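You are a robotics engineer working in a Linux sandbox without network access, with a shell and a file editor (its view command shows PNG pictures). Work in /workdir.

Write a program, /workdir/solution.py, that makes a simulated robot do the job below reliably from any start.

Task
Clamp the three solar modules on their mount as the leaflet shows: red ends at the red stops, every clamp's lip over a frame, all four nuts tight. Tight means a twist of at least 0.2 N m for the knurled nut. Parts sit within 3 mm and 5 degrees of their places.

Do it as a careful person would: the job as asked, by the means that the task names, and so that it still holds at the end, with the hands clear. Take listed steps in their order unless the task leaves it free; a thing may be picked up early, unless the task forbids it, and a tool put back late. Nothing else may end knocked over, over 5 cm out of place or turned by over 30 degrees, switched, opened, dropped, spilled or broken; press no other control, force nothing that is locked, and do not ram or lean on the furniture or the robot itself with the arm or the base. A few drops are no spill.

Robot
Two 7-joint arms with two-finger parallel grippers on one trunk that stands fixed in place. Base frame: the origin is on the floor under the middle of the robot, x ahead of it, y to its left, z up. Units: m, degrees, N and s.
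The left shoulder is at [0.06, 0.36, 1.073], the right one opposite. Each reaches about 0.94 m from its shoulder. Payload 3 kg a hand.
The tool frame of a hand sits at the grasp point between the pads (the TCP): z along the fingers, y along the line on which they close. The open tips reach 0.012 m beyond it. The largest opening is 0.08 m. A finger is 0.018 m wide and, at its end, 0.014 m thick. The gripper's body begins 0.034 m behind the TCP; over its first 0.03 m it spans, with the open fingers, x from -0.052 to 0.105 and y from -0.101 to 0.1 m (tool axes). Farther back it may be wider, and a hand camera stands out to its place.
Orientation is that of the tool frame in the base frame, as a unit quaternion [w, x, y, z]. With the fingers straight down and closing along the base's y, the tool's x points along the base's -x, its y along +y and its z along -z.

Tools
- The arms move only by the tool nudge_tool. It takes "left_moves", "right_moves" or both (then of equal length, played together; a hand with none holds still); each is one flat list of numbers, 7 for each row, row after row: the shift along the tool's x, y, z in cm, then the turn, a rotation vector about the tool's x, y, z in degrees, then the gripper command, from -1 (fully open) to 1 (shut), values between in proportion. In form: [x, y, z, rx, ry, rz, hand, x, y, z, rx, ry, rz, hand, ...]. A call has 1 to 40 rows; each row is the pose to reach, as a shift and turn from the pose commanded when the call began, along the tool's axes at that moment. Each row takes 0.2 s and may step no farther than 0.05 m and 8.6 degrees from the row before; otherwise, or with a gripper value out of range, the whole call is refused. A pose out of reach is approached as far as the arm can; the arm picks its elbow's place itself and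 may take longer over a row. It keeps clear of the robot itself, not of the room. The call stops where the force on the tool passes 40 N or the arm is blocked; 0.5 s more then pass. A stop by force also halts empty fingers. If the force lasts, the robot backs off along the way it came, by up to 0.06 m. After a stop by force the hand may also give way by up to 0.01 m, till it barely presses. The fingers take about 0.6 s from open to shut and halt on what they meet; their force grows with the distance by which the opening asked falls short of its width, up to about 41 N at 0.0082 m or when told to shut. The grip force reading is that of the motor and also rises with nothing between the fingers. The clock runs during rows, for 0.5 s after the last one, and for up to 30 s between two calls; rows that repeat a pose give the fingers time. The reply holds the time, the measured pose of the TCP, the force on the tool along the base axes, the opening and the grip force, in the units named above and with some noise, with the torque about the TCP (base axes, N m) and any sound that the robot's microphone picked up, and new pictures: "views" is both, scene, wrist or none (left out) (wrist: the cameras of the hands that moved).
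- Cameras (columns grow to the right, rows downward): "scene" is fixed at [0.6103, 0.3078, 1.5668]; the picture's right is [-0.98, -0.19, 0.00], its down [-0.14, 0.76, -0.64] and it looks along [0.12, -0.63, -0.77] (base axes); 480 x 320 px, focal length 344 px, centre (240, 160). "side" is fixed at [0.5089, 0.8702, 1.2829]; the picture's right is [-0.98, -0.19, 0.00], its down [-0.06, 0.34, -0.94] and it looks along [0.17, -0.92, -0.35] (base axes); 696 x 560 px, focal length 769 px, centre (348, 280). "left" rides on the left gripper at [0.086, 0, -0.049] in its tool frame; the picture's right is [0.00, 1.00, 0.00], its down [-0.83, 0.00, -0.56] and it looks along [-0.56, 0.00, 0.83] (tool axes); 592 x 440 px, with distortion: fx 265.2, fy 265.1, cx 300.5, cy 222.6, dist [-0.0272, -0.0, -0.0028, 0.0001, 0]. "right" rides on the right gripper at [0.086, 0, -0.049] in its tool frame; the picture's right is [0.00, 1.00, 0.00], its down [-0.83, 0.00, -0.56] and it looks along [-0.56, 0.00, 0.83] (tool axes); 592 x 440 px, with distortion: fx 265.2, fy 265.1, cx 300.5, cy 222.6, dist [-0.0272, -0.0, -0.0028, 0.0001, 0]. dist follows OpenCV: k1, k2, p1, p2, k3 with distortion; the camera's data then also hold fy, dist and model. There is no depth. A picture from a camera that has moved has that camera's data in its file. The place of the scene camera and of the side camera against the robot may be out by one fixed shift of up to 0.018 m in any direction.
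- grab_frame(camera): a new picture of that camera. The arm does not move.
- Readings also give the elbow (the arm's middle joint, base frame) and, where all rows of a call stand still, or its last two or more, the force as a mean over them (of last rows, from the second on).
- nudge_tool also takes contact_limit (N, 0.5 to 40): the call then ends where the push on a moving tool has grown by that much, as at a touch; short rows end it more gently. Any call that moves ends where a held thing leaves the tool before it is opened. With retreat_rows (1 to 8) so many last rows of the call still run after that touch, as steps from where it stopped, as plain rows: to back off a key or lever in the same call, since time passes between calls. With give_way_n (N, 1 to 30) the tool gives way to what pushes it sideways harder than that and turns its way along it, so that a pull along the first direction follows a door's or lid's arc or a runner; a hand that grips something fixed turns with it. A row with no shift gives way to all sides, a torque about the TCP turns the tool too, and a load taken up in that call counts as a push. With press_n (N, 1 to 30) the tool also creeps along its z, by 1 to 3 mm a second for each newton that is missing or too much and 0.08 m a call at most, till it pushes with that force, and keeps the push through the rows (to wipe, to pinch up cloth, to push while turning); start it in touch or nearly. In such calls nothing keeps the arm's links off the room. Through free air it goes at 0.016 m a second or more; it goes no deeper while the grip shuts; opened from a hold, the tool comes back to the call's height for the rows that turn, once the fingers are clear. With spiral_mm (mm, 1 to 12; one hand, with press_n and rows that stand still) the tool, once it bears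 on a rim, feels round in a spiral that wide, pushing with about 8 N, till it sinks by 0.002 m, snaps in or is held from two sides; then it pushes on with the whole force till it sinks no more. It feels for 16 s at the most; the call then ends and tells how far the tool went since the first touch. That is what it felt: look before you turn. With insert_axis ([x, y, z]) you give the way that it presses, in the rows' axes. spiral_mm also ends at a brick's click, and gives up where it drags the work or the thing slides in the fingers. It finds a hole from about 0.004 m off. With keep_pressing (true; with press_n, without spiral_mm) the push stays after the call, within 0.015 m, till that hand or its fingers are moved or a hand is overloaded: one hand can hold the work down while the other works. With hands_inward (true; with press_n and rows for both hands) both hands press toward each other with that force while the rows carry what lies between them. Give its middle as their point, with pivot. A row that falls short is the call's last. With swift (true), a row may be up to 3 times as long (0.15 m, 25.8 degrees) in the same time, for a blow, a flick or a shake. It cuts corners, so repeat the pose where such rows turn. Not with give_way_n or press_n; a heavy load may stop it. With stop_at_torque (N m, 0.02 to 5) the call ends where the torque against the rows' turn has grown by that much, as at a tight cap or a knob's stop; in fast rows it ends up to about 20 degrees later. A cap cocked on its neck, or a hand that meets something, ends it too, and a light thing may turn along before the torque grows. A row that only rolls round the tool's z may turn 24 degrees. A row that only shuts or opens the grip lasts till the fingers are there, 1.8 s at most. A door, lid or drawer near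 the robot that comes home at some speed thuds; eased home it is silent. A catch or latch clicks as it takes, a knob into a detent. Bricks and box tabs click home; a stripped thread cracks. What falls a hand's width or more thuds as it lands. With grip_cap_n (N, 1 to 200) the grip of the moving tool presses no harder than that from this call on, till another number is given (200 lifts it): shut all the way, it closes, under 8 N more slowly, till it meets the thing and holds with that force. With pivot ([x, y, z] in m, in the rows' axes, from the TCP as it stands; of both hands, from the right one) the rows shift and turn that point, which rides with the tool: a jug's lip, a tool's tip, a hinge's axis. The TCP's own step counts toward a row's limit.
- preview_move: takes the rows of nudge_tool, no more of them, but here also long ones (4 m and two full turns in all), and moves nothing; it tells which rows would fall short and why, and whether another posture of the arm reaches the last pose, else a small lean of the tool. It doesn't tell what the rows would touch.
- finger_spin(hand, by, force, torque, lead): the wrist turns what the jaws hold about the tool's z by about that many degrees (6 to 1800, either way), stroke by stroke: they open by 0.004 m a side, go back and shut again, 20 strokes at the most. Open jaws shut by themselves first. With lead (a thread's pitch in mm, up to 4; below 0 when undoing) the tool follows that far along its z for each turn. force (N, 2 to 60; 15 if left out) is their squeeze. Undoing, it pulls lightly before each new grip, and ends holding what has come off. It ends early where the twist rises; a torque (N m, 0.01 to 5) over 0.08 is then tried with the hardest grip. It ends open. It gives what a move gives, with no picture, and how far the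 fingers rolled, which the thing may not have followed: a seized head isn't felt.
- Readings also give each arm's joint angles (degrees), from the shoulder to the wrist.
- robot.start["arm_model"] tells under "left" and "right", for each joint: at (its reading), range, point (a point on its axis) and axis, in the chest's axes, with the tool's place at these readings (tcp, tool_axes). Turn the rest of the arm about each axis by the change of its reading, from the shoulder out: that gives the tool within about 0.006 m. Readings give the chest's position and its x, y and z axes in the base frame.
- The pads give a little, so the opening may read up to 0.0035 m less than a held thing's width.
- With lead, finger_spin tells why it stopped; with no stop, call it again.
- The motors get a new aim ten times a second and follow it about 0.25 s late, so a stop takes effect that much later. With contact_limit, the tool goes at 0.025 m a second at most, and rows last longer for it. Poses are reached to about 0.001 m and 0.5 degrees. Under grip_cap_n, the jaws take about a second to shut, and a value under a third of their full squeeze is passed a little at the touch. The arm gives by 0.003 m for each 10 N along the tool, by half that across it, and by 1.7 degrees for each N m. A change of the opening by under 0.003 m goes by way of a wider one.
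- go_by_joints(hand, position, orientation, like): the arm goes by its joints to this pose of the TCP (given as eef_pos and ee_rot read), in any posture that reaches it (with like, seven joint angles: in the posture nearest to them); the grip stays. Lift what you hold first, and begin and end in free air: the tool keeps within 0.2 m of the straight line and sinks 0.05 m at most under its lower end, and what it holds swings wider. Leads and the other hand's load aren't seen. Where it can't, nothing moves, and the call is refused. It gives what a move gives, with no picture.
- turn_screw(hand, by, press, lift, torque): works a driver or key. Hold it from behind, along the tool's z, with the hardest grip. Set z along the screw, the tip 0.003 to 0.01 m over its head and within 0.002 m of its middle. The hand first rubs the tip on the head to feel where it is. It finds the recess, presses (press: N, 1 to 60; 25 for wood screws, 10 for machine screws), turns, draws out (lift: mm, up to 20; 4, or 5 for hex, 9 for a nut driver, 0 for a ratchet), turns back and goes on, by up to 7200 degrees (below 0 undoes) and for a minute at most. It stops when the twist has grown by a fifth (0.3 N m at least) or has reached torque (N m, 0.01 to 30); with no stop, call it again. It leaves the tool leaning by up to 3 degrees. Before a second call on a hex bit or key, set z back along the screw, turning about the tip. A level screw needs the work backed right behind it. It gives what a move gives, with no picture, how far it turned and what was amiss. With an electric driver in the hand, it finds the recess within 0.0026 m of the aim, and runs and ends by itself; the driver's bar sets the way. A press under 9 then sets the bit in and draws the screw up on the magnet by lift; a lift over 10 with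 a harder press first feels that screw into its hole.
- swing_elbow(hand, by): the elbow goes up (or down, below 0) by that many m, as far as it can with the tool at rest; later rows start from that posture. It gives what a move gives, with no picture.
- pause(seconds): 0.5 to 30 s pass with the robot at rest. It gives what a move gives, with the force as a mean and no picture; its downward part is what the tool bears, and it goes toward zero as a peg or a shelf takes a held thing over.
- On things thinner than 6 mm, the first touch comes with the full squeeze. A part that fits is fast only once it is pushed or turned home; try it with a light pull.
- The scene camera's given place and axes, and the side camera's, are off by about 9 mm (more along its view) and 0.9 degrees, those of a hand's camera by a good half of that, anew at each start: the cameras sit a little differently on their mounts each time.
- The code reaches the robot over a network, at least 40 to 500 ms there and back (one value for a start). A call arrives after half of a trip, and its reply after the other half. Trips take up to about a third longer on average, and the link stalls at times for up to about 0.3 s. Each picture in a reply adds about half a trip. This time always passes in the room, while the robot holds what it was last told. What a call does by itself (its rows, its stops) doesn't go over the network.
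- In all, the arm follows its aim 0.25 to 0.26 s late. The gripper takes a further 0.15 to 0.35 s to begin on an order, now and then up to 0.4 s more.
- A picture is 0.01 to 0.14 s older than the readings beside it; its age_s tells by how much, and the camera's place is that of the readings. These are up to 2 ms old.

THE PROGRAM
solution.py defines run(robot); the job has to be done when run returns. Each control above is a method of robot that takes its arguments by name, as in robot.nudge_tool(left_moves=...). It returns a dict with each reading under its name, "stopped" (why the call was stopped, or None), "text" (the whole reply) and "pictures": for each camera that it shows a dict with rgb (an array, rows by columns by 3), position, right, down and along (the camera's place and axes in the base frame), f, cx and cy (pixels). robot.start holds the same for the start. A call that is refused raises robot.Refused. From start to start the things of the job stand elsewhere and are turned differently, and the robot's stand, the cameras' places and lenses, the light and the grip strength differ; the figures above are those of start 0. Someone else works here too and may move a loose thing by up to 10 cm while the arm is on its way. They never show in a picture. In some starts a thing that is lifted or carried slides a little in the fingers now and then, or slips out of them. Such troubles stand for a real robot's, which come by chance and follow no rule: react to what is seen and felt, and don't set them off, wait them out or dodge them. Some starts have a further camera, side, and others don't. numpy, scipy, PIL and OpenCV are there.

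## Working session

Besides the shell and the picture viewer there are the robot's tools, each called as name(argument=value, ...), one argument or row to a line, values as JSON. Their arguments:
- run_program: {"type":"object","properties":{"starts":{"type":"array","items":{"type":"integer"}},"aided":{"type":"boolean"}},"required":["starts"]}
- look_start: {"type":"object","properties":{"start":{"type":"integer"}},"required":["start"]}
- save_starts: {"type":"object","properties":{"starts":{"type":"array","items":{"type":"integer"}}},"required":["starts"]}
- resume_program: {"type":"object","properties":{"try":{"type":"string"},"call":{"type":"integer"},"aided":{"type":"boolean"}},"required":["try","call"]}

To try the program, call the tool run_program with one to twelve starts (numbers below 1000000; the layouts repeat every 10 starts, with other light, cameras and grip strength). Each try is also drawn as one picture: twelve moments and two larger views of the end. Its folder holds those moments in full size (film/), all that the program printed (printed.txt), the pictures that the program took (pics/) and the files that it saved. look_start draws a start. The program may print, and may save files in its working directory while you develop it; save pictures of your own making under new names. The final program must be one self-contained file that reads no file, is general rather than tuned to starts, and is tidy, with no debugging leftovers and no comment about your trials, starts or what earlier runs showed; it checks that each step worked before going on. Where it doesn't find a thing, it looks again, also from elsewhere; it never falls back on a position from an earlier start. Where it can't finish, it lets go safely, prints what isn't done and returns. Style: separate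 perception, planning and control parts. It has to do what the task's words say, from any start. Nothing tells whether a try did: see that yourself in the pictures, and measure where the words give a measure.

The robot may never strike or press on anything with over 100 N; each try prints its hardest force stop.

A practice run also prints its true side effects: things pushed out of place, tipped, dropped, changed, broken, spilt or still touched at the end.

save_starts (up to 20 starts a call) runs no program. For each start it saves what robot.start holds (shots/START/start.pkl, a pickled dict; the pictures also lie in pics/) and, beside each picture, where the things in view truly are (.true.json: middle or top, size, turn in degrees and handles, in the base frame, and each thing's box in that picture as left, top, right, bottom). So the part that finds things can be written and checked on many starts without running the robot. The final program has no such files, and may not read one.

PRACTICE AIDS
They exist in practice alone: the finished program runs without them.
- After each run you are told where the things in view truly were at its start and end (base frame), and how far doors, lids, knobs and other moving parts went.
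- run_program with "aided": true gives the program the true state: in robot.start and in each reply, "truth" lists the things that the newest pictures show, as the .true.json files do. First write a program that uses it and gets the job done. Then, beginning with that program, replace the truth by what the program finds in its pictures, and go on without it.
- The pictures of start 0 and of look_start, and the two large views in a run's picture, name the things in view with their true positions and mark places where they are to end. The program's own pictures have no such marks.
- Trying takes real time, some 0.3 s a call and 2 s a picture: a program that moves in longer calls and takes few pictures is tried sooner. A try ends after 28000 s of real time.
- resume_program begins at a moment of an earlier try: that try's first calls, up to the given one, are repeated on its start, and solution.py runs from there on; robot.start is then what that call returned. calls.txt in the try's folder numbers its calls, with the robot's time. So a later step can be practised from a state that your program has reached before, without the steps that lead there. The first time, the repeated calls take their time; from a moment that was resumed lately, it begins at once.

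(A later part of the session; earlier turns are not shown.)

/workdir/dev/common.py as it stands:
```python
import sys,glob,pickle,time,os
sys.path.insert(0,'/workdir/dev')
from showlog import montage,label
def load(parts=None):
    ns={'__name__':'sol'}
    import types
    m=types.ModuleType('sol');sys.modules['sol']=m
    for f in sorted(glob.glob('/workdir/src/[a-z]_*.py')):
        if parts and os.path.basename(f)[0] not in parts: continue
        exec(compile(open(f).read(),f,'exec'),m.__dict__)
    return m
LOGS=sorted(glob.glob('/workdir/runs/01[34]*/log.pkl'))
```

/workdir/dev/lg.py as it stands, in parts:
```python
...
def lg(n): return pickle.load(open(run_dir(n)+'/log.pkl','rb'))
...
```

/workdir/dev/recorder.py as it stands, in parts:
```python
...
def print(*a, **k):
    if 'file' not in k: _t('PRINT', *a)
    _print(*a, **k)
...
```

```bash
cd /workdir && cat src/h_job.py src/e_check.py
```

```text
PARKED = {"left": Pose([0.42, 0.33, 1.10], FINGERS_DOWN), "right": Pose([0.45, -0.42, 1.05], FINGERS_DOWN)}
OVERVIEWS = [Pose([0.60, -0.27, 1.02], FINGERS_DOWN), Pose([0.62, -0.10, 1.04], tool_axes(10)),
             Pose([0.55, -0.33, 1.08], tool_axes(0, 12))]

# Looks: the target's x and y in the mount's frame, then azimuth, pitch and distance of the camera.
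MOUNT_LOOKS = {"right": [(0, 0, 65, 34, 0.21), (0, 0, 0, 26, 0.19), (0, 0, -65, 34, 0.21)],
               "left": [(-0.03, 0.07, -40, 44, 0.25), (-0.03, 0.11, -90, 40, 0.25), (-0.03, 0.1, -5, 40, 0.25)]}
RIGHT_LOOKS = [(-0.13, -0.25, -10, 20, 0.26), (0.02, -0.26, -10, 28, 0.26)]
LEFT_LOOKS = [(-0.13, 0, 0, 15, 0.24), (-0.13, 0.23, 15, 22, 0.26), (0.02, 0.24, 25, 42, 0.27), (0, 0, 0, 55, 0.22)]
SURVEY = RIGHT_LOOKS + MOUNT_LOOKS["right"] + LEFT_LOOKS
SWINGS = (0, 18, -18, 36, -36)  # added to the azimuths, to see the same things from elsewhere

# How far short of its seat a part is felt further in, and how far short it may be let go.
SEAT_TOLERANCES = {MODULE: (0.0016, 0.0045), MID_CLAMP: (0.0045, 0.007), END_CLAMP: (0.0045, 0.007), NUT: (0.004, 0.0055)}
MOST_SETBACKS, MOST_MOVES, MOST_TIGHTENINGS = 8, 14, 2  # for any one place


class Job:
    def __init__(self, robot):
        link = Link(robot)
        self.arms = {side: Arm(link, side) for side in SIDES}
        self.arm = self.arms["right"]
        self.scene = None
        self.swings = itertools.cycle(SWINGS)

    # ---- moving about

    def travel(self, goal, opening=None, then=()):
        """Goes to a pose by a free way, in a posture that also suits the poses that follow `then`."""
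        arm = self.arm
        legs = route(self.scene, arm.side, arm.aim, goal, max(arm.opening, opening or 0), arm.load)
        if legs is None:
            raise Setback(f"the {arm.side} hand found no free way")
        path = [arm.aim]
        for leg in legs:
            if not leg[-1].near(path[-1], 0.002, 1):
                path += leg + leg[-1:]
        postures = postures_before(self.scene.table, arm.model, arm.joints, closely(arm.side, [*path, *then]))
        if postures is None:
            raise Setback(f"the {arm.side} elbow found no free way")
        for angles in postures:
            arm.take_posture(angles)
        if opening:
            arm.grip = grip_for(opening)
        arm.go(path[1:-1] or [goal])

    def hover(self, pose, opening=None, then=()):
        self.travel(self.scene.above(pose), opening, [pose, *then])

    def rise(self):
        self.arm.rise(self.scene.above(self.arm.aim).p[2] - self.arm.aim.p[2])

    def park(self):
        self.travel(PARKED[self.arm.side], WIDEST_OPENING)

    def use(self, side):
        """Makes this arm the working one, with the other out of the way."""
        if side != self.arm.side:
            self.park()
            self.arm = self.arms[side]
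        if self.arm.camera.wood is None:
            views = self.tour(MOUNT_LOOKS[side])
            if calibrate(views, self.scene.mount, True, self.scene.screens()[1:])[1] < 0.4:
                raise Setback(f"the {side} camera doesn't show the mount clearly")
            learn_wood(views, self.scene.mount)

    # ---- looking

    def tour(self, looks, swing=0):
        views = []
        for x, y, azimuth, pitch, distance in looks:
            target = self.scene.mount.place([x, y, -RAIL_HEIGHT * (abs(y) > 0.15 or abs(x) > 0.1)])
            tool = viewpoint(self.scene, self.arm.side, self.arm.camera, target, azimuth + swing, pitch, distance)
            if tool:
                self.travel(tool, WIDEST_OPENING)
                views.append(self.arm.look())
        if not views:
            raise Setback("the hand found no place to look from")
        return views

    def get_to_know_the_workplace(self):
        left, arm = self.arms["left"], self.arm
        left.go(sweep("left", left.aim, PARKED["left"]))
        for overview in OVERVIEWS:
            arm.go(sweep("right", arm.aim, overview))
            first = arm.look()
            mount, score = rough_mount(first)
            if score < 0.4:
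                continue
            learn_wood([first], mount)
            self.scene = Scene(mount, find_table([first], mount))
            views = [first] + self.tour(SURVEY, next(self.swings))
            mount, share = calibrate(views, mount)
            red = red_sides(views, mount)
            if share > 0.5 and all(red):
                learn_wood(views, mount)
                self.scene = Scene(mount, find_table(views, mount))
                self.scene.places = lay_out(mount, red)
                self.scene.loose = find_parts(views, self.scene.table, mount)
                return
        raise Setback("the mount was not found")

    def search(self):
        """Looks over the whole table again, from elsewhere than the last time."""
        self.use("right")
        scene, views = self.scene, self.tour(SURVEY, next(self.swings))
        misplaced = [part for part in scene.loose if scene.on_the_mount(part)]
        scene.loose = misplaced + find_parts(views, scene.table, scene.mount, scene.filled + misplaced, any_lie=True)

    def look_around(self, point, target=None):
        """Brings the loose parts near a point up to date from where the hand is."""
        scene, arm = self.scene, self.arm
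        view = arm.look()
        held = [Part(arm.load.kind, arm.pose @ arm.load.pose)] if arm.load else []
        screens = scene.screens() + [part.body for part in held]
        for part in list(scene.loose):
            if part is target or in_plain_sight(view, part, screens):
                again = found_again(view, part, screens)
                if again is None:
                    scene.loose.remove(part)
                elif part is target:
                    part.pose = again.pose
        scene.loose += find_parts([view], scene.table, scene.mount, scene.loose + scene.filled + held,
                                  scene.table.frame.local(point), 0.15)

    def faults(self, places, views):
        """The places that these views don't show in order, each with the part that is seen there."""
        seen = {place: placed_part(views, place.kind, place.pose, self.scene.screens(without=place)) for place in places}
        return {place: part for place, part in seen.items() if place.fault(part)}

    def inspect(self, places):
        """Looks at the mount from three sides; a part that isn't in its place has to be fitted anew."""
        for place, part in self.faults(places, self.tour(MOUNT_LOOKS[self.arm.side])).items():
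            place.filled, place.tight = place.kind is NUT and part is not None, False
            if part and not place.filled:
                self.scene.loose.append(part)
            raise Setback(f"{place.name} {place.fault(part)}")

    def check(self, place):
        """Looks at the work just done; after the last part of a kind, or in doubt, at all of that kind."""
        alike = [other for other in self.scene.places if other.kind is place.kind]
        if all(other.done for other in alike) or self.faults([place], [self.arm.look()]):
            self.inspect([other for other in alike if other.done])

    # ---- handling the parts

    def planner(self):
        return Planner(self.scene, {side: arm.yaw for side, arm in self.arms.items()})

    def close_in(self, move, place):
        """Hovers over a part and looks; gives the move as it is best then, or None where the part has gone."""
        for _ in range(3):
            self.use(move.side)
            self.hover(move.tool, move.opening)
            self.look_around(move.part.pose.p, move.part)
            move = self.planner().next_move(place, only=move.part) if move.part in self.scene.loose else None
            if move is None:
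                return None
            if move.side == self.arm.side and self.arm.aim.near(self.scene.above(move.tool), 0.025, 20):
                break
        self.use(move.side)
        self.hover(move.tool, move.opening)
        return move

    def pick(self, move):
        arm, tool, kind, grasp = self.arm, move.tool, move.part.kind, move.grasp
        arm.feel_to(tool)
        if arm.pose.p[2] - tool.p[2] > kind.grip_depth - 0.0035:
            raise Setback(f"the fingers met something on their way to the {kind.name}")
        arm.set_grip(SHUT)
        self.scene.loose.remove(move.part)
        arm.load_width = arm.opening
        if not grasp.width - 0.005 < arm.opening < grasp.width_askew + 0.003:
            raise Setback(f"the fingers did not close on the {kind.name}")
        miss = arm.pose.inverse() @ tool
        miss = Pose(miss.p * [1, 0, 1], about_y(rotation_vector(miss.R)[1]))
        arm.load = Part(kind, miss @ grasp.held_at(arm.opening))
        self.rise()

    def check_hold(self):
        self.arm.load = held_part(self.arm.look(), self.arm.load)

    def set_down(self, spot):
        arm, scene, kind = self.arm, self.scene, self.arm.load.kind
        tool = spot @ arm.load.pose.inverse()
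        self.hover(tool)
        self.look_around(spot.p)
        if scene.space().solids.gap(kind.shape.solids, spot) < 0.005:
            raise Setback(f"the spot for the {kind.name} is no longer free")
        arm.feel_to(tool.raised(0.008))
        arm.feel_to(tool.raised(-0.008), step=0.002)
        scene.loose.append(Part(kind, spot))
        arm.let_go()
        self.rise()

    def seat(self, place):
        """The tool's pose at which the part, as it is held now, sits in its place."""
        arm = self.arm
        space = self.scene.space_with(self.scene.filled)
        seat = seat_pose(space, arm.side, place, arm.load.pose, arm.load_width, leeway=0.004)
        if seat is None:
            raise Setback(f"the hand can't bring the {place.kind.name} to its place as it is held")
        return seat

    def fit(self, place):
        """Brings the held part into its place, and looks on the way whether it has slid in the fingers."""
        arm, kind = self.arm, place.kind
        first_touch = STUD_HEIGHT + kind.height - self.scene.mount.local(place.pose.p)[2]
        first_touch = BLOCK_HEIGHT if kind is MODULE else first_touch
        self.hover(self.seat(place))
        for height in (0.012, 0.006):
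            self.check_hold()
            arm.feel_to(self.seat(place).raised(first_touch + height))
        if not lower_into_seat(arm, self.seat(place).raised(THREAD_LENGTH * (kind is NUT)), *SEAT_TOLERANCES[kind]):
            raise Setback(f"{place.name} did not go home")
        if kind is NUT:
            start_nut(arm, place)
        arm.let_go()
        place.filled = True
        self.rise()

    def screw_down(self, place):
        paths = {side: stroke_path(side, place) for side in SIDES}
        side = next((side for side in SIDES if all(reaches(side, pose) for pose in paths[side])), None)
        if side is None:
            raise Setback(f"{place.name} is out of reach")
        self.use(side)
        arm, start = self.arm, paths[side][0]
        self.hover(start, AROUND_NUT + 0.006, paths[side])
        if arm.feel_to(start):
            raise Setback(f"the fingers met something on their way to {place.name}")
        run_nut_down(arm, place)
        place.tight = tighten_nut(arm, place)
        place.tightenings += 1
        arm.set_grip(grip_for(AROUND_NUT))
        self.rise()
        if not place.tight:
            self.inspect([place])
            raise Setback(f"{place.name} did not get tight")

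    def free_the_hand(self):
        """Puts down what the hand holds and lifts it clear."""
        arm, scene = self.arm, self.scene
        if arm.load:
            self.rise()
            spot = landing(scene, scene.space(), arm.side, arm.load, arm.load_width, arm.pose @ arm.load.pose)
            if spot is None:
                raise Setback(f"there is no room for the {arm.load.kind.name}")
            self.set_down(spot)
        elif arm.grip > grip_for(arm.opening + 0.001):
            arm.set_grip(grip_for(arm.opening + 2 * RELEASE_PLAY))
        self.rise()

    # ---- the whole job

    def step_toward(self, place):
        if place.filled:
            self.screw_down(place)
        else:
            move = self.planner().next_move(place)
            if move is None:
                raise Setback(f"no {place.kind.name} was found within reach")
            move = self.close_in(move, place)
            if move is None:
                return
            self.pick(move)
            self.set_down(move.spot) if move.spot else self.fit(place)
            if move.part.kind.tilt:
                self.search()
        if place.done:
            self.check(place)

    def next_place(self):
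        """The first place that isn't done; a nut that won't get tight doesn't hold up the others."""
        return next((place for place in self.scene.places
                     if not place.done and not (place.filled and place.tightenings >= MOST_TIGHTENINGS)), None)

    def do(self):
        self.get_to_know_the_workplace()
        setbacks, moves, upset = Counter(), Counter(), False
        while place := self.next_place():
            moves[place] += 1
            if setbacks[place] > MOST_SETBACKS or moves[place] > MOST_MOVES + setbacks[place]:
                raise Setback(f"gave up on {place.name}")
            try:
                if upset:
                    self.free_the_hand()
                    self.search()
                    upset = False
                self.step_toward(place)
            except Setback as setback:
                print(f"Setback: {setback}.")
                setbacks[place] += 1
                upset = True

    def what_is_not_done(self):
        """Looks over the finished mount; of unfinished work it names the open steps."""
        places = self.scene.places if self.scene else []
        if not places:
            return ["nothing is mounted"]
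        if not all(place.done for place in places):
            return [f"{place.name} is not {'tight' if place.filled else 'in place'}" for place in places if not place.done]
        faults = self.faults(places, self.tour(MOUNT_LOOKS[self.arm.side]))
        return [f"{place.name} {place.fault(part)}" for place, part in faults.items()]

    def withdraw(self):
        """Leaves the hands empty and clear; a part for which there is no better way is set down where it is."""
        arm = self.arm
        try:
            self.free_the_hand()
        except Setback:
            if arm.load:
                arm.feel_to(arm.aim.raised(self.scene.level - arm.aim.p[2]))
                arm.let_go()
            self.rise()
        self.park()


def run(robot):
    job = Job(robot)
    try:
        job.do()
    except Setback as setback:
        print(f"Stopping: {setback}.")
    try:
        open_points = job.what_is_not_done()
        print("Not done: " + "; ".join(open_points) + "." if open_points else "Done: all parts sit, all nuts are tight.")
        if job.scene:
            job.withdraw()
    except Setback as setback:
        print(f"Stopped while withdrawing: {setback}.")


def in_plain_sight(view, part, screens):
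    outline = Outline(view, part.kind.shape, part.pose, screens)
    return outline.share > 0.7 and view.sharpness(part.pose.p) > 0.05


def best_fit(views, kind, starts, loose, screens=()):
    return Part(kind, *max((fit_pose(views, kind.shape, pose, loose, screens=screens) for pose in starts),
                           key=lambda fit: fit[1]))


def found_again(view, part, screens):
    """A known part as a closer picture shows it, or None where it isn't there."""
    starts = [slide_into_place([view], part.kind.shape, part.pose @ Pose(R=about_z(turn)), reach, screens)[0]
              for reach, turn in ((0.004, 0), (0.012, -2), (0.012, 2))]
    again = best_fit([view], part.kind, starts, LYING_FLAT, screens)
    return again if again.score > part.kind.good_fit - 0.05 else None


IN_FINGERS = np.array([0.003, 0.0005, 0.0015, 0.5, 4, 0.5])
GRAZING_SIGHT = 0.25


def held_part(view, load):
    """A held part, posed in the tool frame: as before, unless the picture shows that it has slid along the pads."""
    view = copy.copy(view)
    view.tool, kind = Pose(), load.kind
    if unit(view.pose.p) @ load.pose.R[:, 2] < GRAZING_SIGHT:
        return load
    slid = []
    for sag, turn in itertools.product((0, 0.003), (0, -5, 5, -11, 11, -18, 18) if kind is MODULE else (0, -5, 5)):
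        start = Pose([0, 0, sag], about_y(turn)) @ load.pose
        pose, score = slide_into_place([view], kind.shape, start, 0.009)
        slid.append((score, start.shifted((pose.p - start.p) * [1, 0, 0])))
    starts = [pose for _, pose in sorted(slid, key=lambda start: -start[0])[:4]]
    stayed, moved = (best_fit([view], kind, poses, IN_FINGERS) for poses in ([load.pose], starts))
    seen = moved if moved.score > stayed.score + 0.08 else stayed
    return seen if seen.credible and not seen.pose.near(load.pose, 0.0015, 1.7) else load


BETWEEN_BLOCKS = np.array([0.003, 0.003, 0.002, 3, 3, 3])
ON_STUD = np.array([0.0006, 0.0006, 0.003, 1, 1, 6])
ON_THREAD = np.array([0.0002, 0.0002, 0.003, 0.01, 0.01, 0.01])
FAINT_FIT = 0.3


def placed_part(views, kind, goal, screens):
    """The part that lies in its place on the mount, or has caught on the way there; None where none shows."""
    loose = {MODULE: BETWEEN_BLOCKS, NUT: ON_THREAD}.get(kind, ON_STUD)
    home = best_fit(views, kind, [goal], loose, screens)
    caught = best_fit(views, kind, [goal.raised(height) for height in (0.003, 0.006, 0.009, 0.012)], loose, screens)
    part = caught if caught.credible and caught.score > home.score + 0.08 else home
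    return part if part.score > FAINT_FIT else None
```

```bash
cd /workdir && grep -n -i -B14 -A8 "did not close" runs/026_start134/trace.txt | cut -c1-230; ls runs/026_start134/pics | head -60; cat dev/t_ev.py; cat dev/lg.py
```

```text
16-  43  107.5 next_move solar module 1 (again): right solar module0 [0.7788, -0.5985, 0.754] yaw 25.6 tilt 0.0 -> tool yaw 26 lean 0 skew 0 off 43 open 77 cost 4  
17-  47  118.4 pick width 0.0546 force 28.1 held [0.9, 0.0, 0.6] 
18-  53  128.8    nudge_tool {'contact_limit': 6} [0.8347, -0.3054, 0.7869] F [-1.3, -0.9, -1.0] o 0.0546 stopped in row 6 (right hand): the force on the tool changed by as much as was asked; the  []
19-  53  130.7 lower_into_seat True off [1.0, -0.3, 0.4] 
20-  56  135.1 placed_part solar module 0.96 [0.8, 0.2, 0.2] mm [0.1, -0.1, -0.5] deg 
21-  56  135.1 next_move solar module 3: left solar module0 [0.838, 0.0278, 0.7534] yaw -69.7 tilt 0.0 -> tool yaw -50 lean 18 skew 20 off -6 open 79 cost 36 RELAY [0.7501, 0.026, 0.7538] yaw -69.7 tilt 0.0 
22-  63  155.5 calibrate [0.7899, -0.23, 0.7698] yaw -0.0 tilt 0.0 share 0.84 error [-4.01, -2.17, -3.25, 0.73, 0.23, 0.05] 
23-  65  159.6 next_move solar module 3 (again): left solar module0 [0.8378, 0.0285, 0.7543] yaw -69.9 tilt 0.0 -> tool yaw -50 lean 18 skew 20 off -6 open 73 cost 47 RELAY [0.7501, 0.026, 0.7538] yaw -69.9 tilt 0.0 
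24-  69  172.4 pick width 0.0552 force 27.8 held [0.7, -0.2, 0.7] 
25-  73  179.6    nudge_tool {'contact_limit': 6} [0.7491, 0.0314, 0.7597] F [-0.5, 0.6, -0.1] o 0.055 stopped in row 8 (left hand): the force on the tool changed by as much as was asked; the c []
26-  75  185.6 next_move solar module 3: right solar module0 [0.7501, 0.026, 0.7538] yaw -69.9 tilt 0.0 -> tool yaw -70 lean 0 skew 0 off 24 open 77 cost 1  
27-  79  203.4 found_again solar module [0.7501, 0.026, 0.7538] yaw -69.9 tilt 0.0 -> [0.754, 0.0178, 0.754] yaw -70.1 tilt 0.0 
28-  79  203.4 next_move solar module 3 (again): right solar module0 [0.754, 0.0178, 0.754] yaw -70.1 tilt 0.0 -> tool yaw -70 lean 0 skew 0 off -24 open 77 cost 0  
29-  81  207.6 next_move solar module 3 (again): right solar module0 [0.7538, 0.0179, 0.7538] yaw -70.1 tilt 0.0 -> tool yaw -70 lean 0 skew 0 off -24 open 77 cost 0  
30:  84  216.9 PRINT Setback: the fingers did not close on the solar module.
31- 104  257.1 find_parts end0 [0.677, -0.013, 0.758] -153/0 0.79; mid0 [0.616, 0.048, 0.755] 159/0 0.88; mid0 [0.652, -0.152, 0.755] 94/0 0.88; knu0 [0.572, -0.285, 0.757] -5/0 0.89; end0 [0.676, -0.208, 0.758] 87/0 0.77; knu0 [0
32- 104  257.1 next_move solar module 3: None 
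33- 104  257.1 PRINT Setback: no solar module was found within reach.
34- 122  300.2 find_parts mid0 [0.617, 0.048, 0.755] 159/0 0.90; mid0 [0.652, -0.152, 0.754] 93/0 0.88; end0 [0.677, -0.013, 0.758] -153/0 0.76; knu0 [0.605, -0.201, 0.757] 1/0 0.88; sol0 [0.84, 0.035, 0.754] -71/0 0.75; knu0 [0.5
35- 122  300.2 next_move solar module 3: None 
36- 122  300.2 PRINT Setback: no solar module was found within reach.
37- 140  365.5 find_parts end0 [0.677, -0.013, 0.757] -153/0 0.79; end0 [0.676, -0.208, 0.757] 87/0 0.79; mid0 [0.652, -0.152, 0.754] 94/0 0.89; knu0 [0.576, -0.39, 0.757] 0/0 0.90; knu0 [0.572, -0.285, 0.757] 9/0 0.89; knu0 [0.60
38- 140  365.5 next_move solar module 3: None 
000_left.json
000_left.png
000_right.json
000_right.png
000_scene.json
000_scene.png
000_side.json
000_side.png
004_right.json
004_right.png
007_right.json
007_right.png
009_right.json
009_right.png
012_right.json
012_right.png
014_right.json
014_right.png
017_right.json
017_right.png
020_right.json
020_right.png
022_right.json
022_right.png
025_right.json
025_right.png
027_right.json
027_right.png
030_right.json
030_right.png
032_right.json
032_right.png
041_right.json
041_right.png
043_right.json
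043_right.png
050_right.json
050_right.png
055_right.json
055_right.png
063_right.json
063_right.png
065_right.json
065_right.png
071_right.json
071_right.png
075_left.json
075_left.png
078_left.json
078_left.png
080_left.json
080_left.png
083_left.json
083_left.png
090_left.json
090_left.png
100_right.json
100_right.png
103_right.json
103_right.png
from lg import *
np.set_printoptions(linewidth=220,suppress=True,precision=4)
def show(n,a,b,kind,r=0.16):
    L=lg(n)['log'];last=None
    for i in range(a,b+1):
        kw,rep=L[i];s=sideof(kw);t=toolof(rep,s)
        tr=[(x['name'][:3],x['centre'],x['yaw'],x.get('tilt')) for x in rep.get('truth',[]) if kind in x['name'] and np.linalg.norm(np.array(x['centre'][:2])-t.p[:2])<r]
        print(i,rep['clock'],t.p,'%.0f'%tool_yaw(s,t),'o',rep[s+'_opening'],'F',rep[s+'_ft_force'],'P' if rep['pictures'] else '','STOP' if rep['stopped'] else '',tr if tr!=last and tr else '');last=tr or last
if __name__=='__main__':
  for a in sys.argv[1:]:
    n,x,y,k=a.split(',');print('==',a);show(int(n),int(x),int(y),k)
from common import *
S=load(); globals().update({k:v for k,v in vars(S).items() if not k.startswith('__')})
def q2R(q): return Rotation.from_quat([q[1],q[2],q[3],q[0]]).as_matrix()
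def run_dir(n): return n if '/' in str(n) else os.path.dirname(sorted(glob.glob('/workdir/runs/*_start%s/log.pkl'%n))[-1])
def lg(n): return pickle.load(open(run_dir(n)+'/log.pkl','rb'))
def toolof(rep,side): return Pose(rep[side+'_eef_pos'],q2R(rep[side+'_ee_rot']))
def picof(rep,side):
    p=dict(rep['pictures'][side]);p['rgb']=cv2.imdecode(p['rgb'],1);return p
def sideof(kw): return kw.get('hand') or ('left' if 'left_moves' in kw else 'right')
def camof(X,side):
    r0=X['log'][0][1];c=Camera(picof(r0,side),toolof(r0,side));c.correct(X['errors'][side]);return c
def viewof(X,i,cam=None):
    kw,rep=X['log'][i];side=sideof(kw)
    return View(picof(rep,side),cam or camof(X,side),toolof(rep,side),rep[side+'_opening'])
def draw(v,outs,sc=2):
    im=cv2.resize(v.rgb.astype(np.uint8),None,fx=sc,fy=sc,interpolation=cv2.INTER_CUBIC)
    for o in outs:
        for p,s in zip(o.pixels,o.shades):
            x,y=np.round((p+0.5)*sc-0.5).astype(int); cv2.circle(im,(x,y),1 if sc>2 else 0,{-1:(0,255,0),0:(255,255,0),1:(0,255,255)}[int(s)],-1)
    return np.ascontiguousarray(im[::-1,::-1])
def crop(v,outs,p,r=40,sc=4):
    im=draw(v,outs,sc);c=v.project(p);h,w=im.shape[:2];x,y=w-int(c[0]*sc),h-int(c[1]*sc)
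    im=cv2.copyMakeBorder(im,r*sc,r*sc,r*sc,r*sc,0);return np.ascontiguousarray(im[y:y+2*r*sc,x:x+2*r*sc])
def arms(n,a,b):
    for i,(kw,rep) in list(enumerate(lg(n)['log']))[a:b]:
        s=sideof(kw);t=toolof(rep,s)
        print(i,rep['clock'],s[0],t.p.round(3),'yaw %.0f lean %.0f'%(tool_yaw(s,t),180-t.tilt),'elbow',np.round(rep[s+'_elbow'],2),np.round(rep[s+'_joint angles']).astype(int),'o %.3f'%rep[s+'_opening'],(rep.get('stopped') or '')[:60])
if __name__=='__main__': arms(*map(int,sys.argv[1:]))
```

```bash
cd /workdir/dev && python t_ev.py 134,74,86,solar 2>&1 | cut -c1-220; python t_moved.py 026; cat t_moved.py; cat mk.sh; cat mock.py 2>/dev/null | head -220
```

```text
== 134,74,86,solar
74 185.6 [0.7475 0.0338 0.8365] -67 o 0.0621 F [-0.5, 0.1, 0.3]   [('sol', [0.754, 0.018, 0.747], -160.0, 0)]
75 195.1 [0.4741 0.1436 1.0225] 0 o 0.0801 F [0.7, -0.3, 0.4]   
76 197.5 [0.4203 0.3305 1.098 ] 0 o 0.0801 F [-0.5, 0.3, -0.4]   
77 202.5 [0.7586 0.004  0.837 ] -70 o 0.0765 F [-0.4, 0.2, 1.2]   
78 203.4 [0.7582 0.0045 0.8367] -70 o 0.0765 F [-0.2, -0.1, -0.1] P  
79 206.7 [0.7457 0.0425 0.8349] -70 o 0.0765 F [0.6, -0.3, -0.6]   
80 207.6 [0.7457 0.0425 0.8351] -70 o 0.0765 F [0.3, 0.0, -0.3] P  
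81 210.6 [0.7449 0.0412 0.8362] -70 o 0.0765 F [-0.2, 0.2, 0.6]   
82 214.9 [0.744  0.0406 0.7559] -70 o 0.0765 F [0.7, 0.2, 0.5]   [('sol', [0.839, 0.036, 0.747], -161.0, 0)]
83 216.9 [0.744  0.0406 0.756 ] -70 o 0.0002 F [0.0, 0.5, -0.7]   
84 218.6 [0.744  0.0406 0.756 ] -70 o 0.0059 F [0.4, 0.0, 0.0]   
85 220.7 [0.7462 0.0391 0.835 ] -70 o 0.0059 F [0.5, 0.1, -0.2]   
86 225.4 [ 0.6412 -0.4804  0.9132] 8 o 0.0801 F [0.6, 0.3, 0.3]   
125 251 knurled nut [ 0.549 -0.374] -> [ 0.546 -0.445] 0.071 -158.0
127 136 end clamp [ 0.644 -0.226] -> [ 0.685 -0.154] 0.083 21.0
128 49 solar module [ 0.848 -0.48 ] -> [ 0.779 -0.512] 0.076 -89.0
130 41 solar module [0.726 0.013] -> [0.655 0.065] 0.088 99.0
130 103 solar module [ 0.724 -0.609] -> [ 0.731 -0.554] 0.055 -108.0
solar module [ 0.66 -0.61] [0.91 0.07]
[(0.82, -0.03), (0.83, -0.42), (0.83, 0.04), (0.83, 0.05), (0.84, -0.47), (0.84, 0.03), (0.85, -0.48), (0.85, 0.04), (0.86, 0.07), (0.91, -0.46)]
mid clamp [ 0.55 -0.22] [0.87 0.05]
[(0.87, -0.03)]
end clamp [ 0.56 -0.31] [0.87 0.13]
[(0.87, 0.06)]
knurled nut [ 0.55 -0.51] [ 0.76 -0.14]
[]
from lg import *
np.set_printoptions(linewidth=220,suppress=True,precision=3)
names=[MODULE.name,MID_CLAMP.name,END_CLAMP.name,NUT.name];seen=set();ini={}
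for d in sorted(sum([glob.glob('../runs/%s*'%a) for a in sys.argv[1:]],[])):
    if not os.path.exists(d+'/log.pkl'): continue
    X=lg(d);L=X['log']
    if 'truth' not in L[0][1]: continue
    known=[];tools=[]
    for i,(kw,rep) in enumerate(L):
        s=sideof(kw)
        if rep[s+'_eef_pos'][2]<0.85 and rep[s+'_finger_force']>15: tools.append(np.array(rep[s+'_eef_pos'][:2]))
        for t in rep.get('truth',[]) if rep['pictures'] else []:
            c=np.array(t['centre'])
            if t['name'] in names and c[2]<0.765 and not any(n==t['name'] and np.linalg.norm(c-k)<0.012 for n,k in known):
                if i>25 or sum(n==t['name'] for n,k in known)>={'s':3,'k':4}.get(t['name'][0],2):
                    if not any(np.linalg.norm(c[:2]-p)<0.05 for p in tools[-6:]):
                        o=min((k for n,k in known if n==t['name']),key=lambda k:np.linalg.norm(c-k));print(d[-3:],i,t['name'],o[:2],'->',c[:2],round(np.linalg.norm(c-o),3),t['yaw'])
                else: ini.setdefault(t['name'],set()).add(tuple(c[:2].round(2)))
                known.append((t['name'],c))
im=np.full((500,1000,3),255,np.uint8)
for n,col in zip(names,[(255,0,0),(0,160,0),(0,0,0),(0,0,255)]):
    a=np.array(list(ini[n]));print(n,a.min(0),a.max(0))
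    print(sorted([tuple(map(float,p)) for p in a if p[0]>0.8]))
#!/bin/bash
# mk.sh listA listB args...
a=$1;b=$2;shift;shift
(python mock.py $a 0 "$@" > m_a.txt 2>&1 & python mock.py $b 0 "$@" > m_b.txt 2>&1; wait)
cat m_a.txt m_b.txt | sed 's/calls [0-9]* //; s/miss 0.0 //; s/was found within reach//; s/Setback: //; s/\[([-0-9, ()]*)\]//'
"""kinematic stand-in for the robot with true perception: tests planning and job logic"""
from common import *
S=load(); globals().update({k:v for k,v in vars(S).items() if not k.startswith('__')})
W=pickle.load(open('/workdir/dev/worlds.pkl','rb'));KN={k.name:k for k in (MODULE,MID_CLAMP,END_CLAMP,NUT)}
if not os.path.exists('/workdir/dev/start.pkl'):
    st=pickle.load(open('/workdir/runs/015_start100/log.pkl','rb'))['log'][0][1];st.pop('truth',0)
    for p in st['pictures'].values(): p['rgb']=np.zeros((440,592,3),np.uint8)
    pickle.dump(st,open('/workdir/dev/start.pkl','wb'))
START=pickle.load(open('/workdir/dev/start.pkl','rb'))
class Fake:
    class Refused(Exception): pass
    def __init__(s,mount,table,parts,rng,trouble):
        s.start=START;s.mount,s.table,s.parts,s.rng,s.trouble=mount,table,parts,rng,trouble
        s.M={k:ArmModel(START['arm_model'][k],Pose(START['chest position'])) for k in SIDES}
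        s.q={k:np.array(START[k+'_joint angles']) for k in SIDES}
        s.P={k:Pose(START[k+'_eef_pos'],Rotation.from_quat(np.roll(START[k+'_ee_rot'],-1)).as_matrix()) for k in SIDES}
        s.o={k:0.08 for k in SIDES};s.held={k:None for k in SIDES};s.room=9;s.lim=99;s.miss=0;s.posts=0;s.clock=0;s.n=0;s.strokes=0;s.picks=0;s.lefts=0;s.tips=[]
    def reply(s,stopped=None):
        r=dict(stopped=stopped,pictures=START['pictures'],clock=s.clock);s.n+=1
        for k in SIDES:
            r.update({k+'_eef_pos':s.P[k].p,k+'_ee_rot':np.roll(Rotation.from_matrix(s.P[k].R).as_quat(),1),k+'_opening':s.o[k],k+'_ft_force':[0,0,0],k+'_joint angles':s.q[k]})
        return r
    def go_by_joints(s,hand,position,orientation,like):
        s.q[hand]=np.array(like);s.posts+=1;s.clock+=1.4;return s.reply()
    def nudge_tool(s,views=None,contact_limit=None,stop_at_torque=None,press_n=None,spiral_mm=None,insert_axis=None,**kw):
        (k,rows),=kw.items();k=k[:-6];rows=np.array(rows).reshape(-1,7);assert len(rows)<=40,len(rows)
        P0=s.P[k];prev=np.zeros(7);s.clock+=0.7+0.2*len(rows)
        for r in rows:
            d=r-prev;prev=r;roll=np.abs(d[:5]).max()<1e-9
            turn=np.linalg.norm(rotation_vector(rotation(r[3:6])@rotation(r[3:6]-d[3:6]).T))
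            assert np.linalg.norm(d[:3])<=5 and turn<=(24.001 if roll else 8.6),d
            P=P0@Pose(r[:3]/100,rotation(r[3:6]));h=s.held[k];want=(1-r[6])*0.04
            if h and contact_limit and (P@h[1]).p[2]-h[0].kind.height<s.table.frame.p[2]-0.001: return s.reply('force changed')
            if np.abs(d[:6]).max()>0:
                s.q[k]=s.M[k].reach(s.q[k],P);T,e,_=s.M[k].posed(s.q[k]);s.room=min(s.room,elbow_room(s.table,e));s.miss=max(s.miss,np.linalg.norm(T.p-P.p))
                R=np.array(START['arm_model'][k]['range']);sl=np.minimum(s.q[k]-R[:,0],R[:,1]-s.q[k])
                if sl.min()<s.lim: s.lim=sl.min();s.where='%s j%d=%.0f at %s yaw %.0f lean %.0f'%(k[0],sl.argmin()+1,s.q[k][sl.argmin()],P.p.round(2),tool_yaw(k,P),np.degrees(np.arcsin((about_z(-tool_yaw(k,P))@P.R)[0,2])))
            s.P[k]=P
            if h:
                h[0].pose=P@h[1]
                if want>h[2]:
                    s.held[k]=None;s.o[k]=want;p=h[0].pose.p
                    if h[0].kind.tilt:
                        T=P@h[3];R=T.R@about_y(h[0].kind.tilt);t=Pose(R=R).tilt;u=KN[h[0].kind.name];s.tips.append((h[0].kind.tilt,round(t)))
                        h[0].kind=u if t<31 else min(TOPPLED[u],key=lambda k:abs(abs(k.tilt)-t))
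                        h[0].pose=Pose([*p[:2],s.table.frame.p[2]+h[0].kind.height],about_z(T.yaw if h[0].kind.tilt*h[3].R[1,1] else 0))
                    elif abs(p[2]-h[0].kind.height-s.table.frame.p[2])<0.009: h[0].pose=Pose([*p[:2],s.table.frame.p[2]+h[0].kind.height],about_z(h[0].pose.yaw))
            elif r[6]==1 and not stop_at_torque and s.o[k]>0:
                mv=s.move;s.picks+=1;s.lefts+=k=='left'
                c=[p for p in s.parts if p.pose.near(mv.part.pose,0.002,360)]
                if c and s.rng.random()<s.trouble: s.shift(c[0]);c=[]
                s.o[k]=mv.grasp.width if c else 0
                if c: s.held[k]=(c[0],mv.grasp.held,s.o[k],mv.grasp.tool.inverse())
            else: s.o[k]=want
        if stop_at_torque and abs(rows[0,5]-1)<1e-6 and len(rows)>10:
            s.strokes+=1
            if stop_at_torque>0.1 or s.strokes%3==0: return s.reply('the torque grew')
        return s.reply()
    def free(s,part,pose,gap=0.004):
        sc=Scene(s.mount,s.table);sp=sc.space_with([p for p in s.parts if p is not part])
        return s.table.bare(pose.place(part.kind.shape.solids.corners),0.012).all() and sp.solids.gap(part.kind.shape.solids,pose)>gap
    def shift(s,part):
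        for _ in range(100):
            a=s.rng.uniform(0,7);P=Pose(part.pose.p+s.rng.uniform(0.05,0.1)*np.array([np.cos(a),np.sin(a),0]),part.pose.R@about_z(s.rng.uniform(-40,40)))
            if s.free(part,P,0.008): part.pose=P;return
def stub(F):
    cp=lambda p:Part(p.kind,p.pose)
    S.rough_mount=lambda v:(F.mount,1);S.calibrate=lambda v,m,*a:(F.mount,1);S.find_table=lambda v,m:F.table
    S.learn_wood=lambda v,m:setattr(v[0].camera,'wood',1);red=list(F.rng.choice([-1,1],3));S.red_sides=lambda v,m:red
    S.find_parts=lambda v,t,m,others=(),*a,**k:[cp(p) for p in F.parts if p.pose.p[2]-p.kind.height<0.75 and not any(p.pose.near(o.pose,0.012,360) for o in others)]
    S.in_plain_sight=lambda *a:False
    S.found_again=lambda v,part,sc:next((cp(p) for p in F.parts if p.pose.near(part.pose,0.012,360)),None)
    S.held_part=lambda v,l:l
    S.placed_part=lambda v,k,g,sc:Part(k,g)
    if not hasattr(S,'_pick'): S._pick=S.Job.pick
    def pick(job,move): F.move=move;F.costs.append(round(move.cost)*(-1 if move.spot else 1));return S._pick(job,move)
    S.Job.pick=pick;F.costs=[];F.said=[];S.print=lambda *a:F.said.append(a[0])
def world(seed,shuffle,trouble):
    ws=[w for f,w in W.items() if f[-10:-8].startswith('t')];w=ws[seed%len(ws)];rng=np.random.default_rng(seed)
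    M=Pose(w[0],w[1]);F=Fake(M,Table(M.raised(-0.03),w[2],w[3],w[4],Pose(w[5],w[6])),[Part(KN[n],Pose(p,R)) for n,p,R in w[7]],rng,trouble)
    for p in F.parts:
        if rng.random()<shuffle: F.shift(p)
        if p.kind in TOPPLED and len(sys.argv)>5 and rng.random()<float(sys.argv[5]):
            p.kind=TOPPLED[p.kind][rng.integers(len(TOPPLED[p.kind]))];p.pose=Pose([*p.pose.p[:2],F.table.frame.p[2]+p.kind.height],about_z(rng.uniform(0,360)))
    return F
if __name__=='__main__':
    for seed in (eval(sys.argv[1]) if ',' in sys.argv[1] else range(int(sys.argv[1]),int(sys.argv[2]))):
        F=world(seed,float(sys.argv[3]),float(sys.argv[4]));stub(F);t0=time.time();S.run(F)
        print(seed,'t%.0f cpu%.0f calls %d room %.3f lim %.0f miss %.1f posts %d left %d'%(F.clock,time.time()-t0,F.n,F.room,F.lim,F.miss*1000,F.posts,F.lefts),[c for c in F.costs if abs(c)>9 or c<0],F.tips or '',F.where if F.lim<3 else '',*[x[:60] for x in dict.fromkeys(F.said) if 'did not close' not in x and 'Done' not in x and 'Not done' not in x and 'gave up' not in x],*[(p.kind.name[:3],p.kind.tilt,F.mount.local(p.middle)[:2].round(3).tolist(),round(p.pose.yaw)) for p in F.parts if p.pose.p[2]-p.kind.height<0.75 and any(p.kind.name in x and 'gave up' in x for x in F.said)],flush=True)
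```

```bash
cd /workdir && ls runs/026_start134/ runs/026_start134/film; python - <<'E'
import sys;sys.path.insert(0,'dev')
import os;os.chdir('dev')
from lg import *
X=lg(134);print(X.keys())
for k in X:
    if k not in('log',): print(k,X[k])
E
cat dev/recorder.py | head -80
```

```text
runs/026_start134/:
calls.txt
film
film.png
log.pkl
pics
printed.txt
solution.py
trace.txt

runs/026_start134/film:
00_0s.png
01_26s.png
02_66s.png
03_93s.png
04_122s.png
05_159s.png
06_195s.png
07_246s.png
08_333s.png
09_444s.png
10_536s.png
11_662s.png
dict_keys(['log', 'events', 'errors', 'world'])
events [('held', 31, 'solar module', array([-0.0242299 ,  0.        ,  0.00197244]), array([[ 9.99997463e-01, -1.22464369e-16,  2.25269610e-03],
       [-1.22464680e-16, -1.00000000e+00,  0.00000000e+00],
       [ 2.25269610e-03, -2.75875706e-19, -9.99997463e-01]]), array([-0.00401604, -0.00134875,  0.00765499, -0.34587761, -0.08929506,
        0.40041601])), ('held', 33, 'solar module', array([-0.0242299 ,  0.        ,  0.00197244]), array([[ 9.99997463e-01, -1.22464369e-16,  2.25269610e-03],
       [-1.22464680e-16, -1.00000000e+00,  0.00000000e+00],
       [ 2.25269610e-03, -2.75875706e-19, -9.99997463e-01]]), array([-0.00401604, -0.00134875,  0.00765499, -0.34587761, -0.08929506,
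        0.40041601])), ('placed', 38, 'solar module', array([ 0.78987302, -0.23002388,  0.78380948]), array([[-9.99999635e-01, -8.54914594e-04,  0.00000000e+00],
       [ 8.54914594e-04, -9.99999635e-01,  0.00000000e+00],
       [ 0.00000000e+00,  0.00000000e+00,  1.00000000e+00]]), array([-0.00401604, -0.00134875,  0.00765499, -0.34587761, -0.08929506,
        0.40041601])), ('held', 48, 'solar module', array([0.04385218, 0.        , 0.00256762]), array([[-0.99999714,  0.        , -0.00239212],
       [ 0.        ,  1.        ,  0.        ],
       [ 0.00239212,  0.        , -0.99999714]]), array([-0.00401604, -0.00134875,  0.00765499, -0.34587761, -0.08929506,
        0.40041601])), ('held', 50, 'solar module', array([0.04385218, 0.        , 0.00256762]), array([[-0.99999714,  0.        , -0.00239212],
       [ 0.        ,  1.        ,  0.        ],
       [ 0.00239212,  0.        , -0.99999714]]), array([-0.00401604, -0.00134875,  0.00765499, -0.34587761, -0.08929506,
        0.40041601])), ('placed', 55, 'solar module', array([ 0.7898089 , -0.30502385,  0.78380948]), array([[ 9.99999635e-01,  8.54914594e-04,  0.00000000e+00],
       [-8.54914594e-04,  9.99999635e-01,  0.00000000e+00],
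       [ 0.00000000e+00,  0.00000000e+00,  1.00000000e+00]]), array([-0.00401604, -0.00134875,  0.00765499, -0.34587761, -0.08929506,
        0.40041601]))]
errors {'right': array([-0.00401604, -0.00134875,  0.00765499, -0.34587761, -0.08929506,
        0.40041601]), 'left': array([-0.00400809, -0.00217308, -0.00324515,  0.73358577,  0.23285072,
        0.05304966])}
world (array([ 0.78987302, -0.23002388,  0.76980948]), array([[ 9.99999635e-01,  8.54914594e-04,  0.00000000e+00],
       [-8.54914594e-04,  9.99999635e-01,  0.00000000e+00],
       [ 0.00000000e+00,  0.00000000e+00,  1.00000000e+00]]), np.float64(-0.27999999999999986), np.float64(-0.46399999999999975), np.float64(0.352000000000001), array([ 0.92195162, -0.13813676,  0.73980948]), array([[ 0.99684989,  0.07931135,  0.        ],
       [-0.07931135,  0.99684989,  0.        ],
       [ 0.        ,  0.        ,  1.        ]]))


# ---------------- development only ----------------
import pickle as _pk, time as _tm, traceback as _tb
_LOG, _TR = [], open('trace.txt', 'w')
_STATE = dict(link=None, truth={}, notes=[])
def _t(*a):
    print('%4d %6.1f' % (len(_LOG), _STATE['link'].reading['clock'] if _STATE['link'] else 0), *a, file=_TR, flush=True)
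def _r(v, n=1): return np.round(np.asarray(v, float), n).tolist()
def _pose(P): return '%s yaw %.1f tilt %.1f' % (_r(P.p, 4), P.yaw, P.tilt)
class _Rec:
    def __init__(s, robot): s.r = robot; s.start = robot.start; s.Refused = robot.Refused; _LOG.append(({}, s.pack(robot.start)))
    def pack(s, rep):
        rep = dict(rep); rep.pop('text', None)
        rep['pictures'] = {k: dict(v, rgb=cv2.imencode('.png', np.asarray(v['rgb'], np.uint8))[1]) for k, v in (rep.get('pictures') or {}).items()}
        return rep
    def __getattr__(s, name):
        def call(**kw):
            rep = getattr(s.r, name)(**kw); _LOG.append((kw, s.pack(rep)))
            side = kw.get('hand') or ('left' if 'left_moves' in kw else 'right')
            odd = [k for k in rep if 'reach' in k or 'sound' in k or 'heard' in k]
            if (rep['stopped'] and 'torque' not in rep['stopped']) or odd or 'press_n' in kw or name != 'nudge_tool':
                _t('   ' + name, {k: _r(v, 0) if k == 'like' else v for k, v in kw.items() if 'moves' not in k and k not in ('position', 'orientation', 'insert_axis')}, rep[side + '_eef_pos'], 'F', rep[side + '_ft_force'], 'o', rep[side + '_opening'], (rep['stopped'] or '')[:90], [(k, rep[k]) for k in odd])
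            return rep
        return call
def _wrap(owner, name, show):
    f = owner[name] if isinstance(owner, dict) else getattr(owner, name)
    def g(*a, **k):
        t0 = _tm.process_time(); out = f(*a, **k)
        try:
            s = show(out, *a, **k)
            if s: _t(name, s, '(%.1fs)' % (_tm.process_time() - t0) if _tm.process_time() - t0 > 2 else '')
        except Exception as e: _t(name, 'trace error', repr(e))
        return out
    owner.__setitem__(name, g) if isinstance(owner, dict) else setattr(owner, name, g)
def _move(m): return m and '%s %s%d %s -> tool yaw %.0f lean %.0f skew %d off %.0f open %.0f cost %.0f %s' % (m.side, m.part.kind.name, m.part.kind.tilt, _pose(m.part.pose), tool_yaw(m.side, m.tool), 180 - m.tool.tilt, m.grasp.skew, m.grasp.tool.p[0] * 1000, m.opening * 1000, m.cost, 'RELAY ' + _pose(m.spot) if m.spot else '')
def _err(a, b): s = a.step_to(b); return '%s mm %s deg' % (_r(s[:3] * 1000), _r(s[3:]))
_G = globals(); _EV = []
_wrap(_G, 'calibrate', lambda o, views, *a, **k: '%s share %.2f error %s' % (_pose(o[0]), o[1], _r(views[0].camera.error * ([1000] * 3 + [1] * 3), 2)))
_wrap(_G, 'rough_mount', lambda o, *a: '%s %.2f' % (_pose(o[0]), o[1]))
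_wrap(_G, 'find_table', lambda o, *a: '%s leaflet %s' % (_r([o.near, o.right, o.left], 3), _pose(o.leaflet)))
_wrap(_G, 'find_parts', lambda o, *a, **k: o and '; '.join('%s%d %s %.0f/%.0f %.2f' % (p.kind.name[:3], p.kind.tilt, _r(p.pose.p, 3), p.pose.yaw, p.pose.tilt, p.score) for p in o))
_wrap(_G, 'found_again', lambda o, v, part, *a: None if o and o.pose.near(part.pose, 0.002, 360) else '%s %s -> %s' % (part.kind.name, _pose(part.pose), o and _pose(o.pose)))
def _held(o, view, load):
    _EV.append(('held', len(_LOG) - 1, load.kind.name, load.pose.p, load.pose.R, view.camera.error))
    return None if o is load else 'SLID %s %.2f %s' % (load.kind.name, o.score, _err(load.pose, o.pose))
_wrap(_G, 'held_part', _held)
def _placed(o, views, kind, goal, *a):
    _EV.append(('placed', len(_LOG) - 1, kind.name, goal.p, goal.R, views[0].camera.error))
    return '%s %s' % (kind.name, o and '%.2f %s' % (o.score, _err(goal, o.pose)))
_wrap(_G, 'placed_part', _placed)
_wrap(Planner, 'next_move', lambda o, s, place, only=None: '%s%s: %s' % (place.name, ' (again)' if only else '', _move(o)))
_wrap(_G, 'lower_into_seat', lambda o, arm, seat, *a, **k: '%s off %s' % (o, _r((arm.pose.p - seat.p) * 1000)))
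def _stroke(o, arm, place, grip, turn, step, twist):
    _STATE['notes'].append('%s%s' % ({0.1: 'r', SAFE_TWIST: 's'}.get(twist, 't'), '!' if o else ''))
    if twist > 0.1 or o: return '%.2f %s yaw %.0f Mz %s grip %s' % (twist, o, arm.yaw, arm.read('moment')[2], arm.read('finger_force'))
_wrap(_G, 'stroke', _stroke)
def _tight(o, arm, place):
    n = ''.join(_STATE['notes']); _STATE['notes'] = []
    _STATE.setdefault('tw', []).append('%d%s' % (n.count('r'), n.lstrip('r')))
    return '%s %s' % (o, n)
_wrap(_G, 'tighten_nut', _tight)
_wrap(Job, 'pick', lambda o, job, move: 'width %.4f force %s held %s' % (job.arm.load_width, job.arm.read('finger_force'), _r((job.arm.load.pose.p - move.grasp.held.p) * 1000)))
_init = Link.__init__
def _linit(s, robot): _init(s, robot); _STATE['link'] = s
Link.__init__ = _linit
_print = print
def print(*a, **k):
    if 'file' not in k: _t('PRINT', *a)
    _print(*a, **k)
_jinit = Job.__init__
def _ji(s, robot): _jinit(s, robot); _STATE['job'] = s
Job.__init__ = _ji
_run = run
def run(robot):
    try: _run(_Rec(robot))
    except Exception: print(_tb.format_exc()[-900:])
    finally:
        sc = _STATE['job'].scene
        _pk.dump(dict(log=_LOG, events=_EV, errors={s: a.camera.error for s, a in _STATE['job'].arms.items()},
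```

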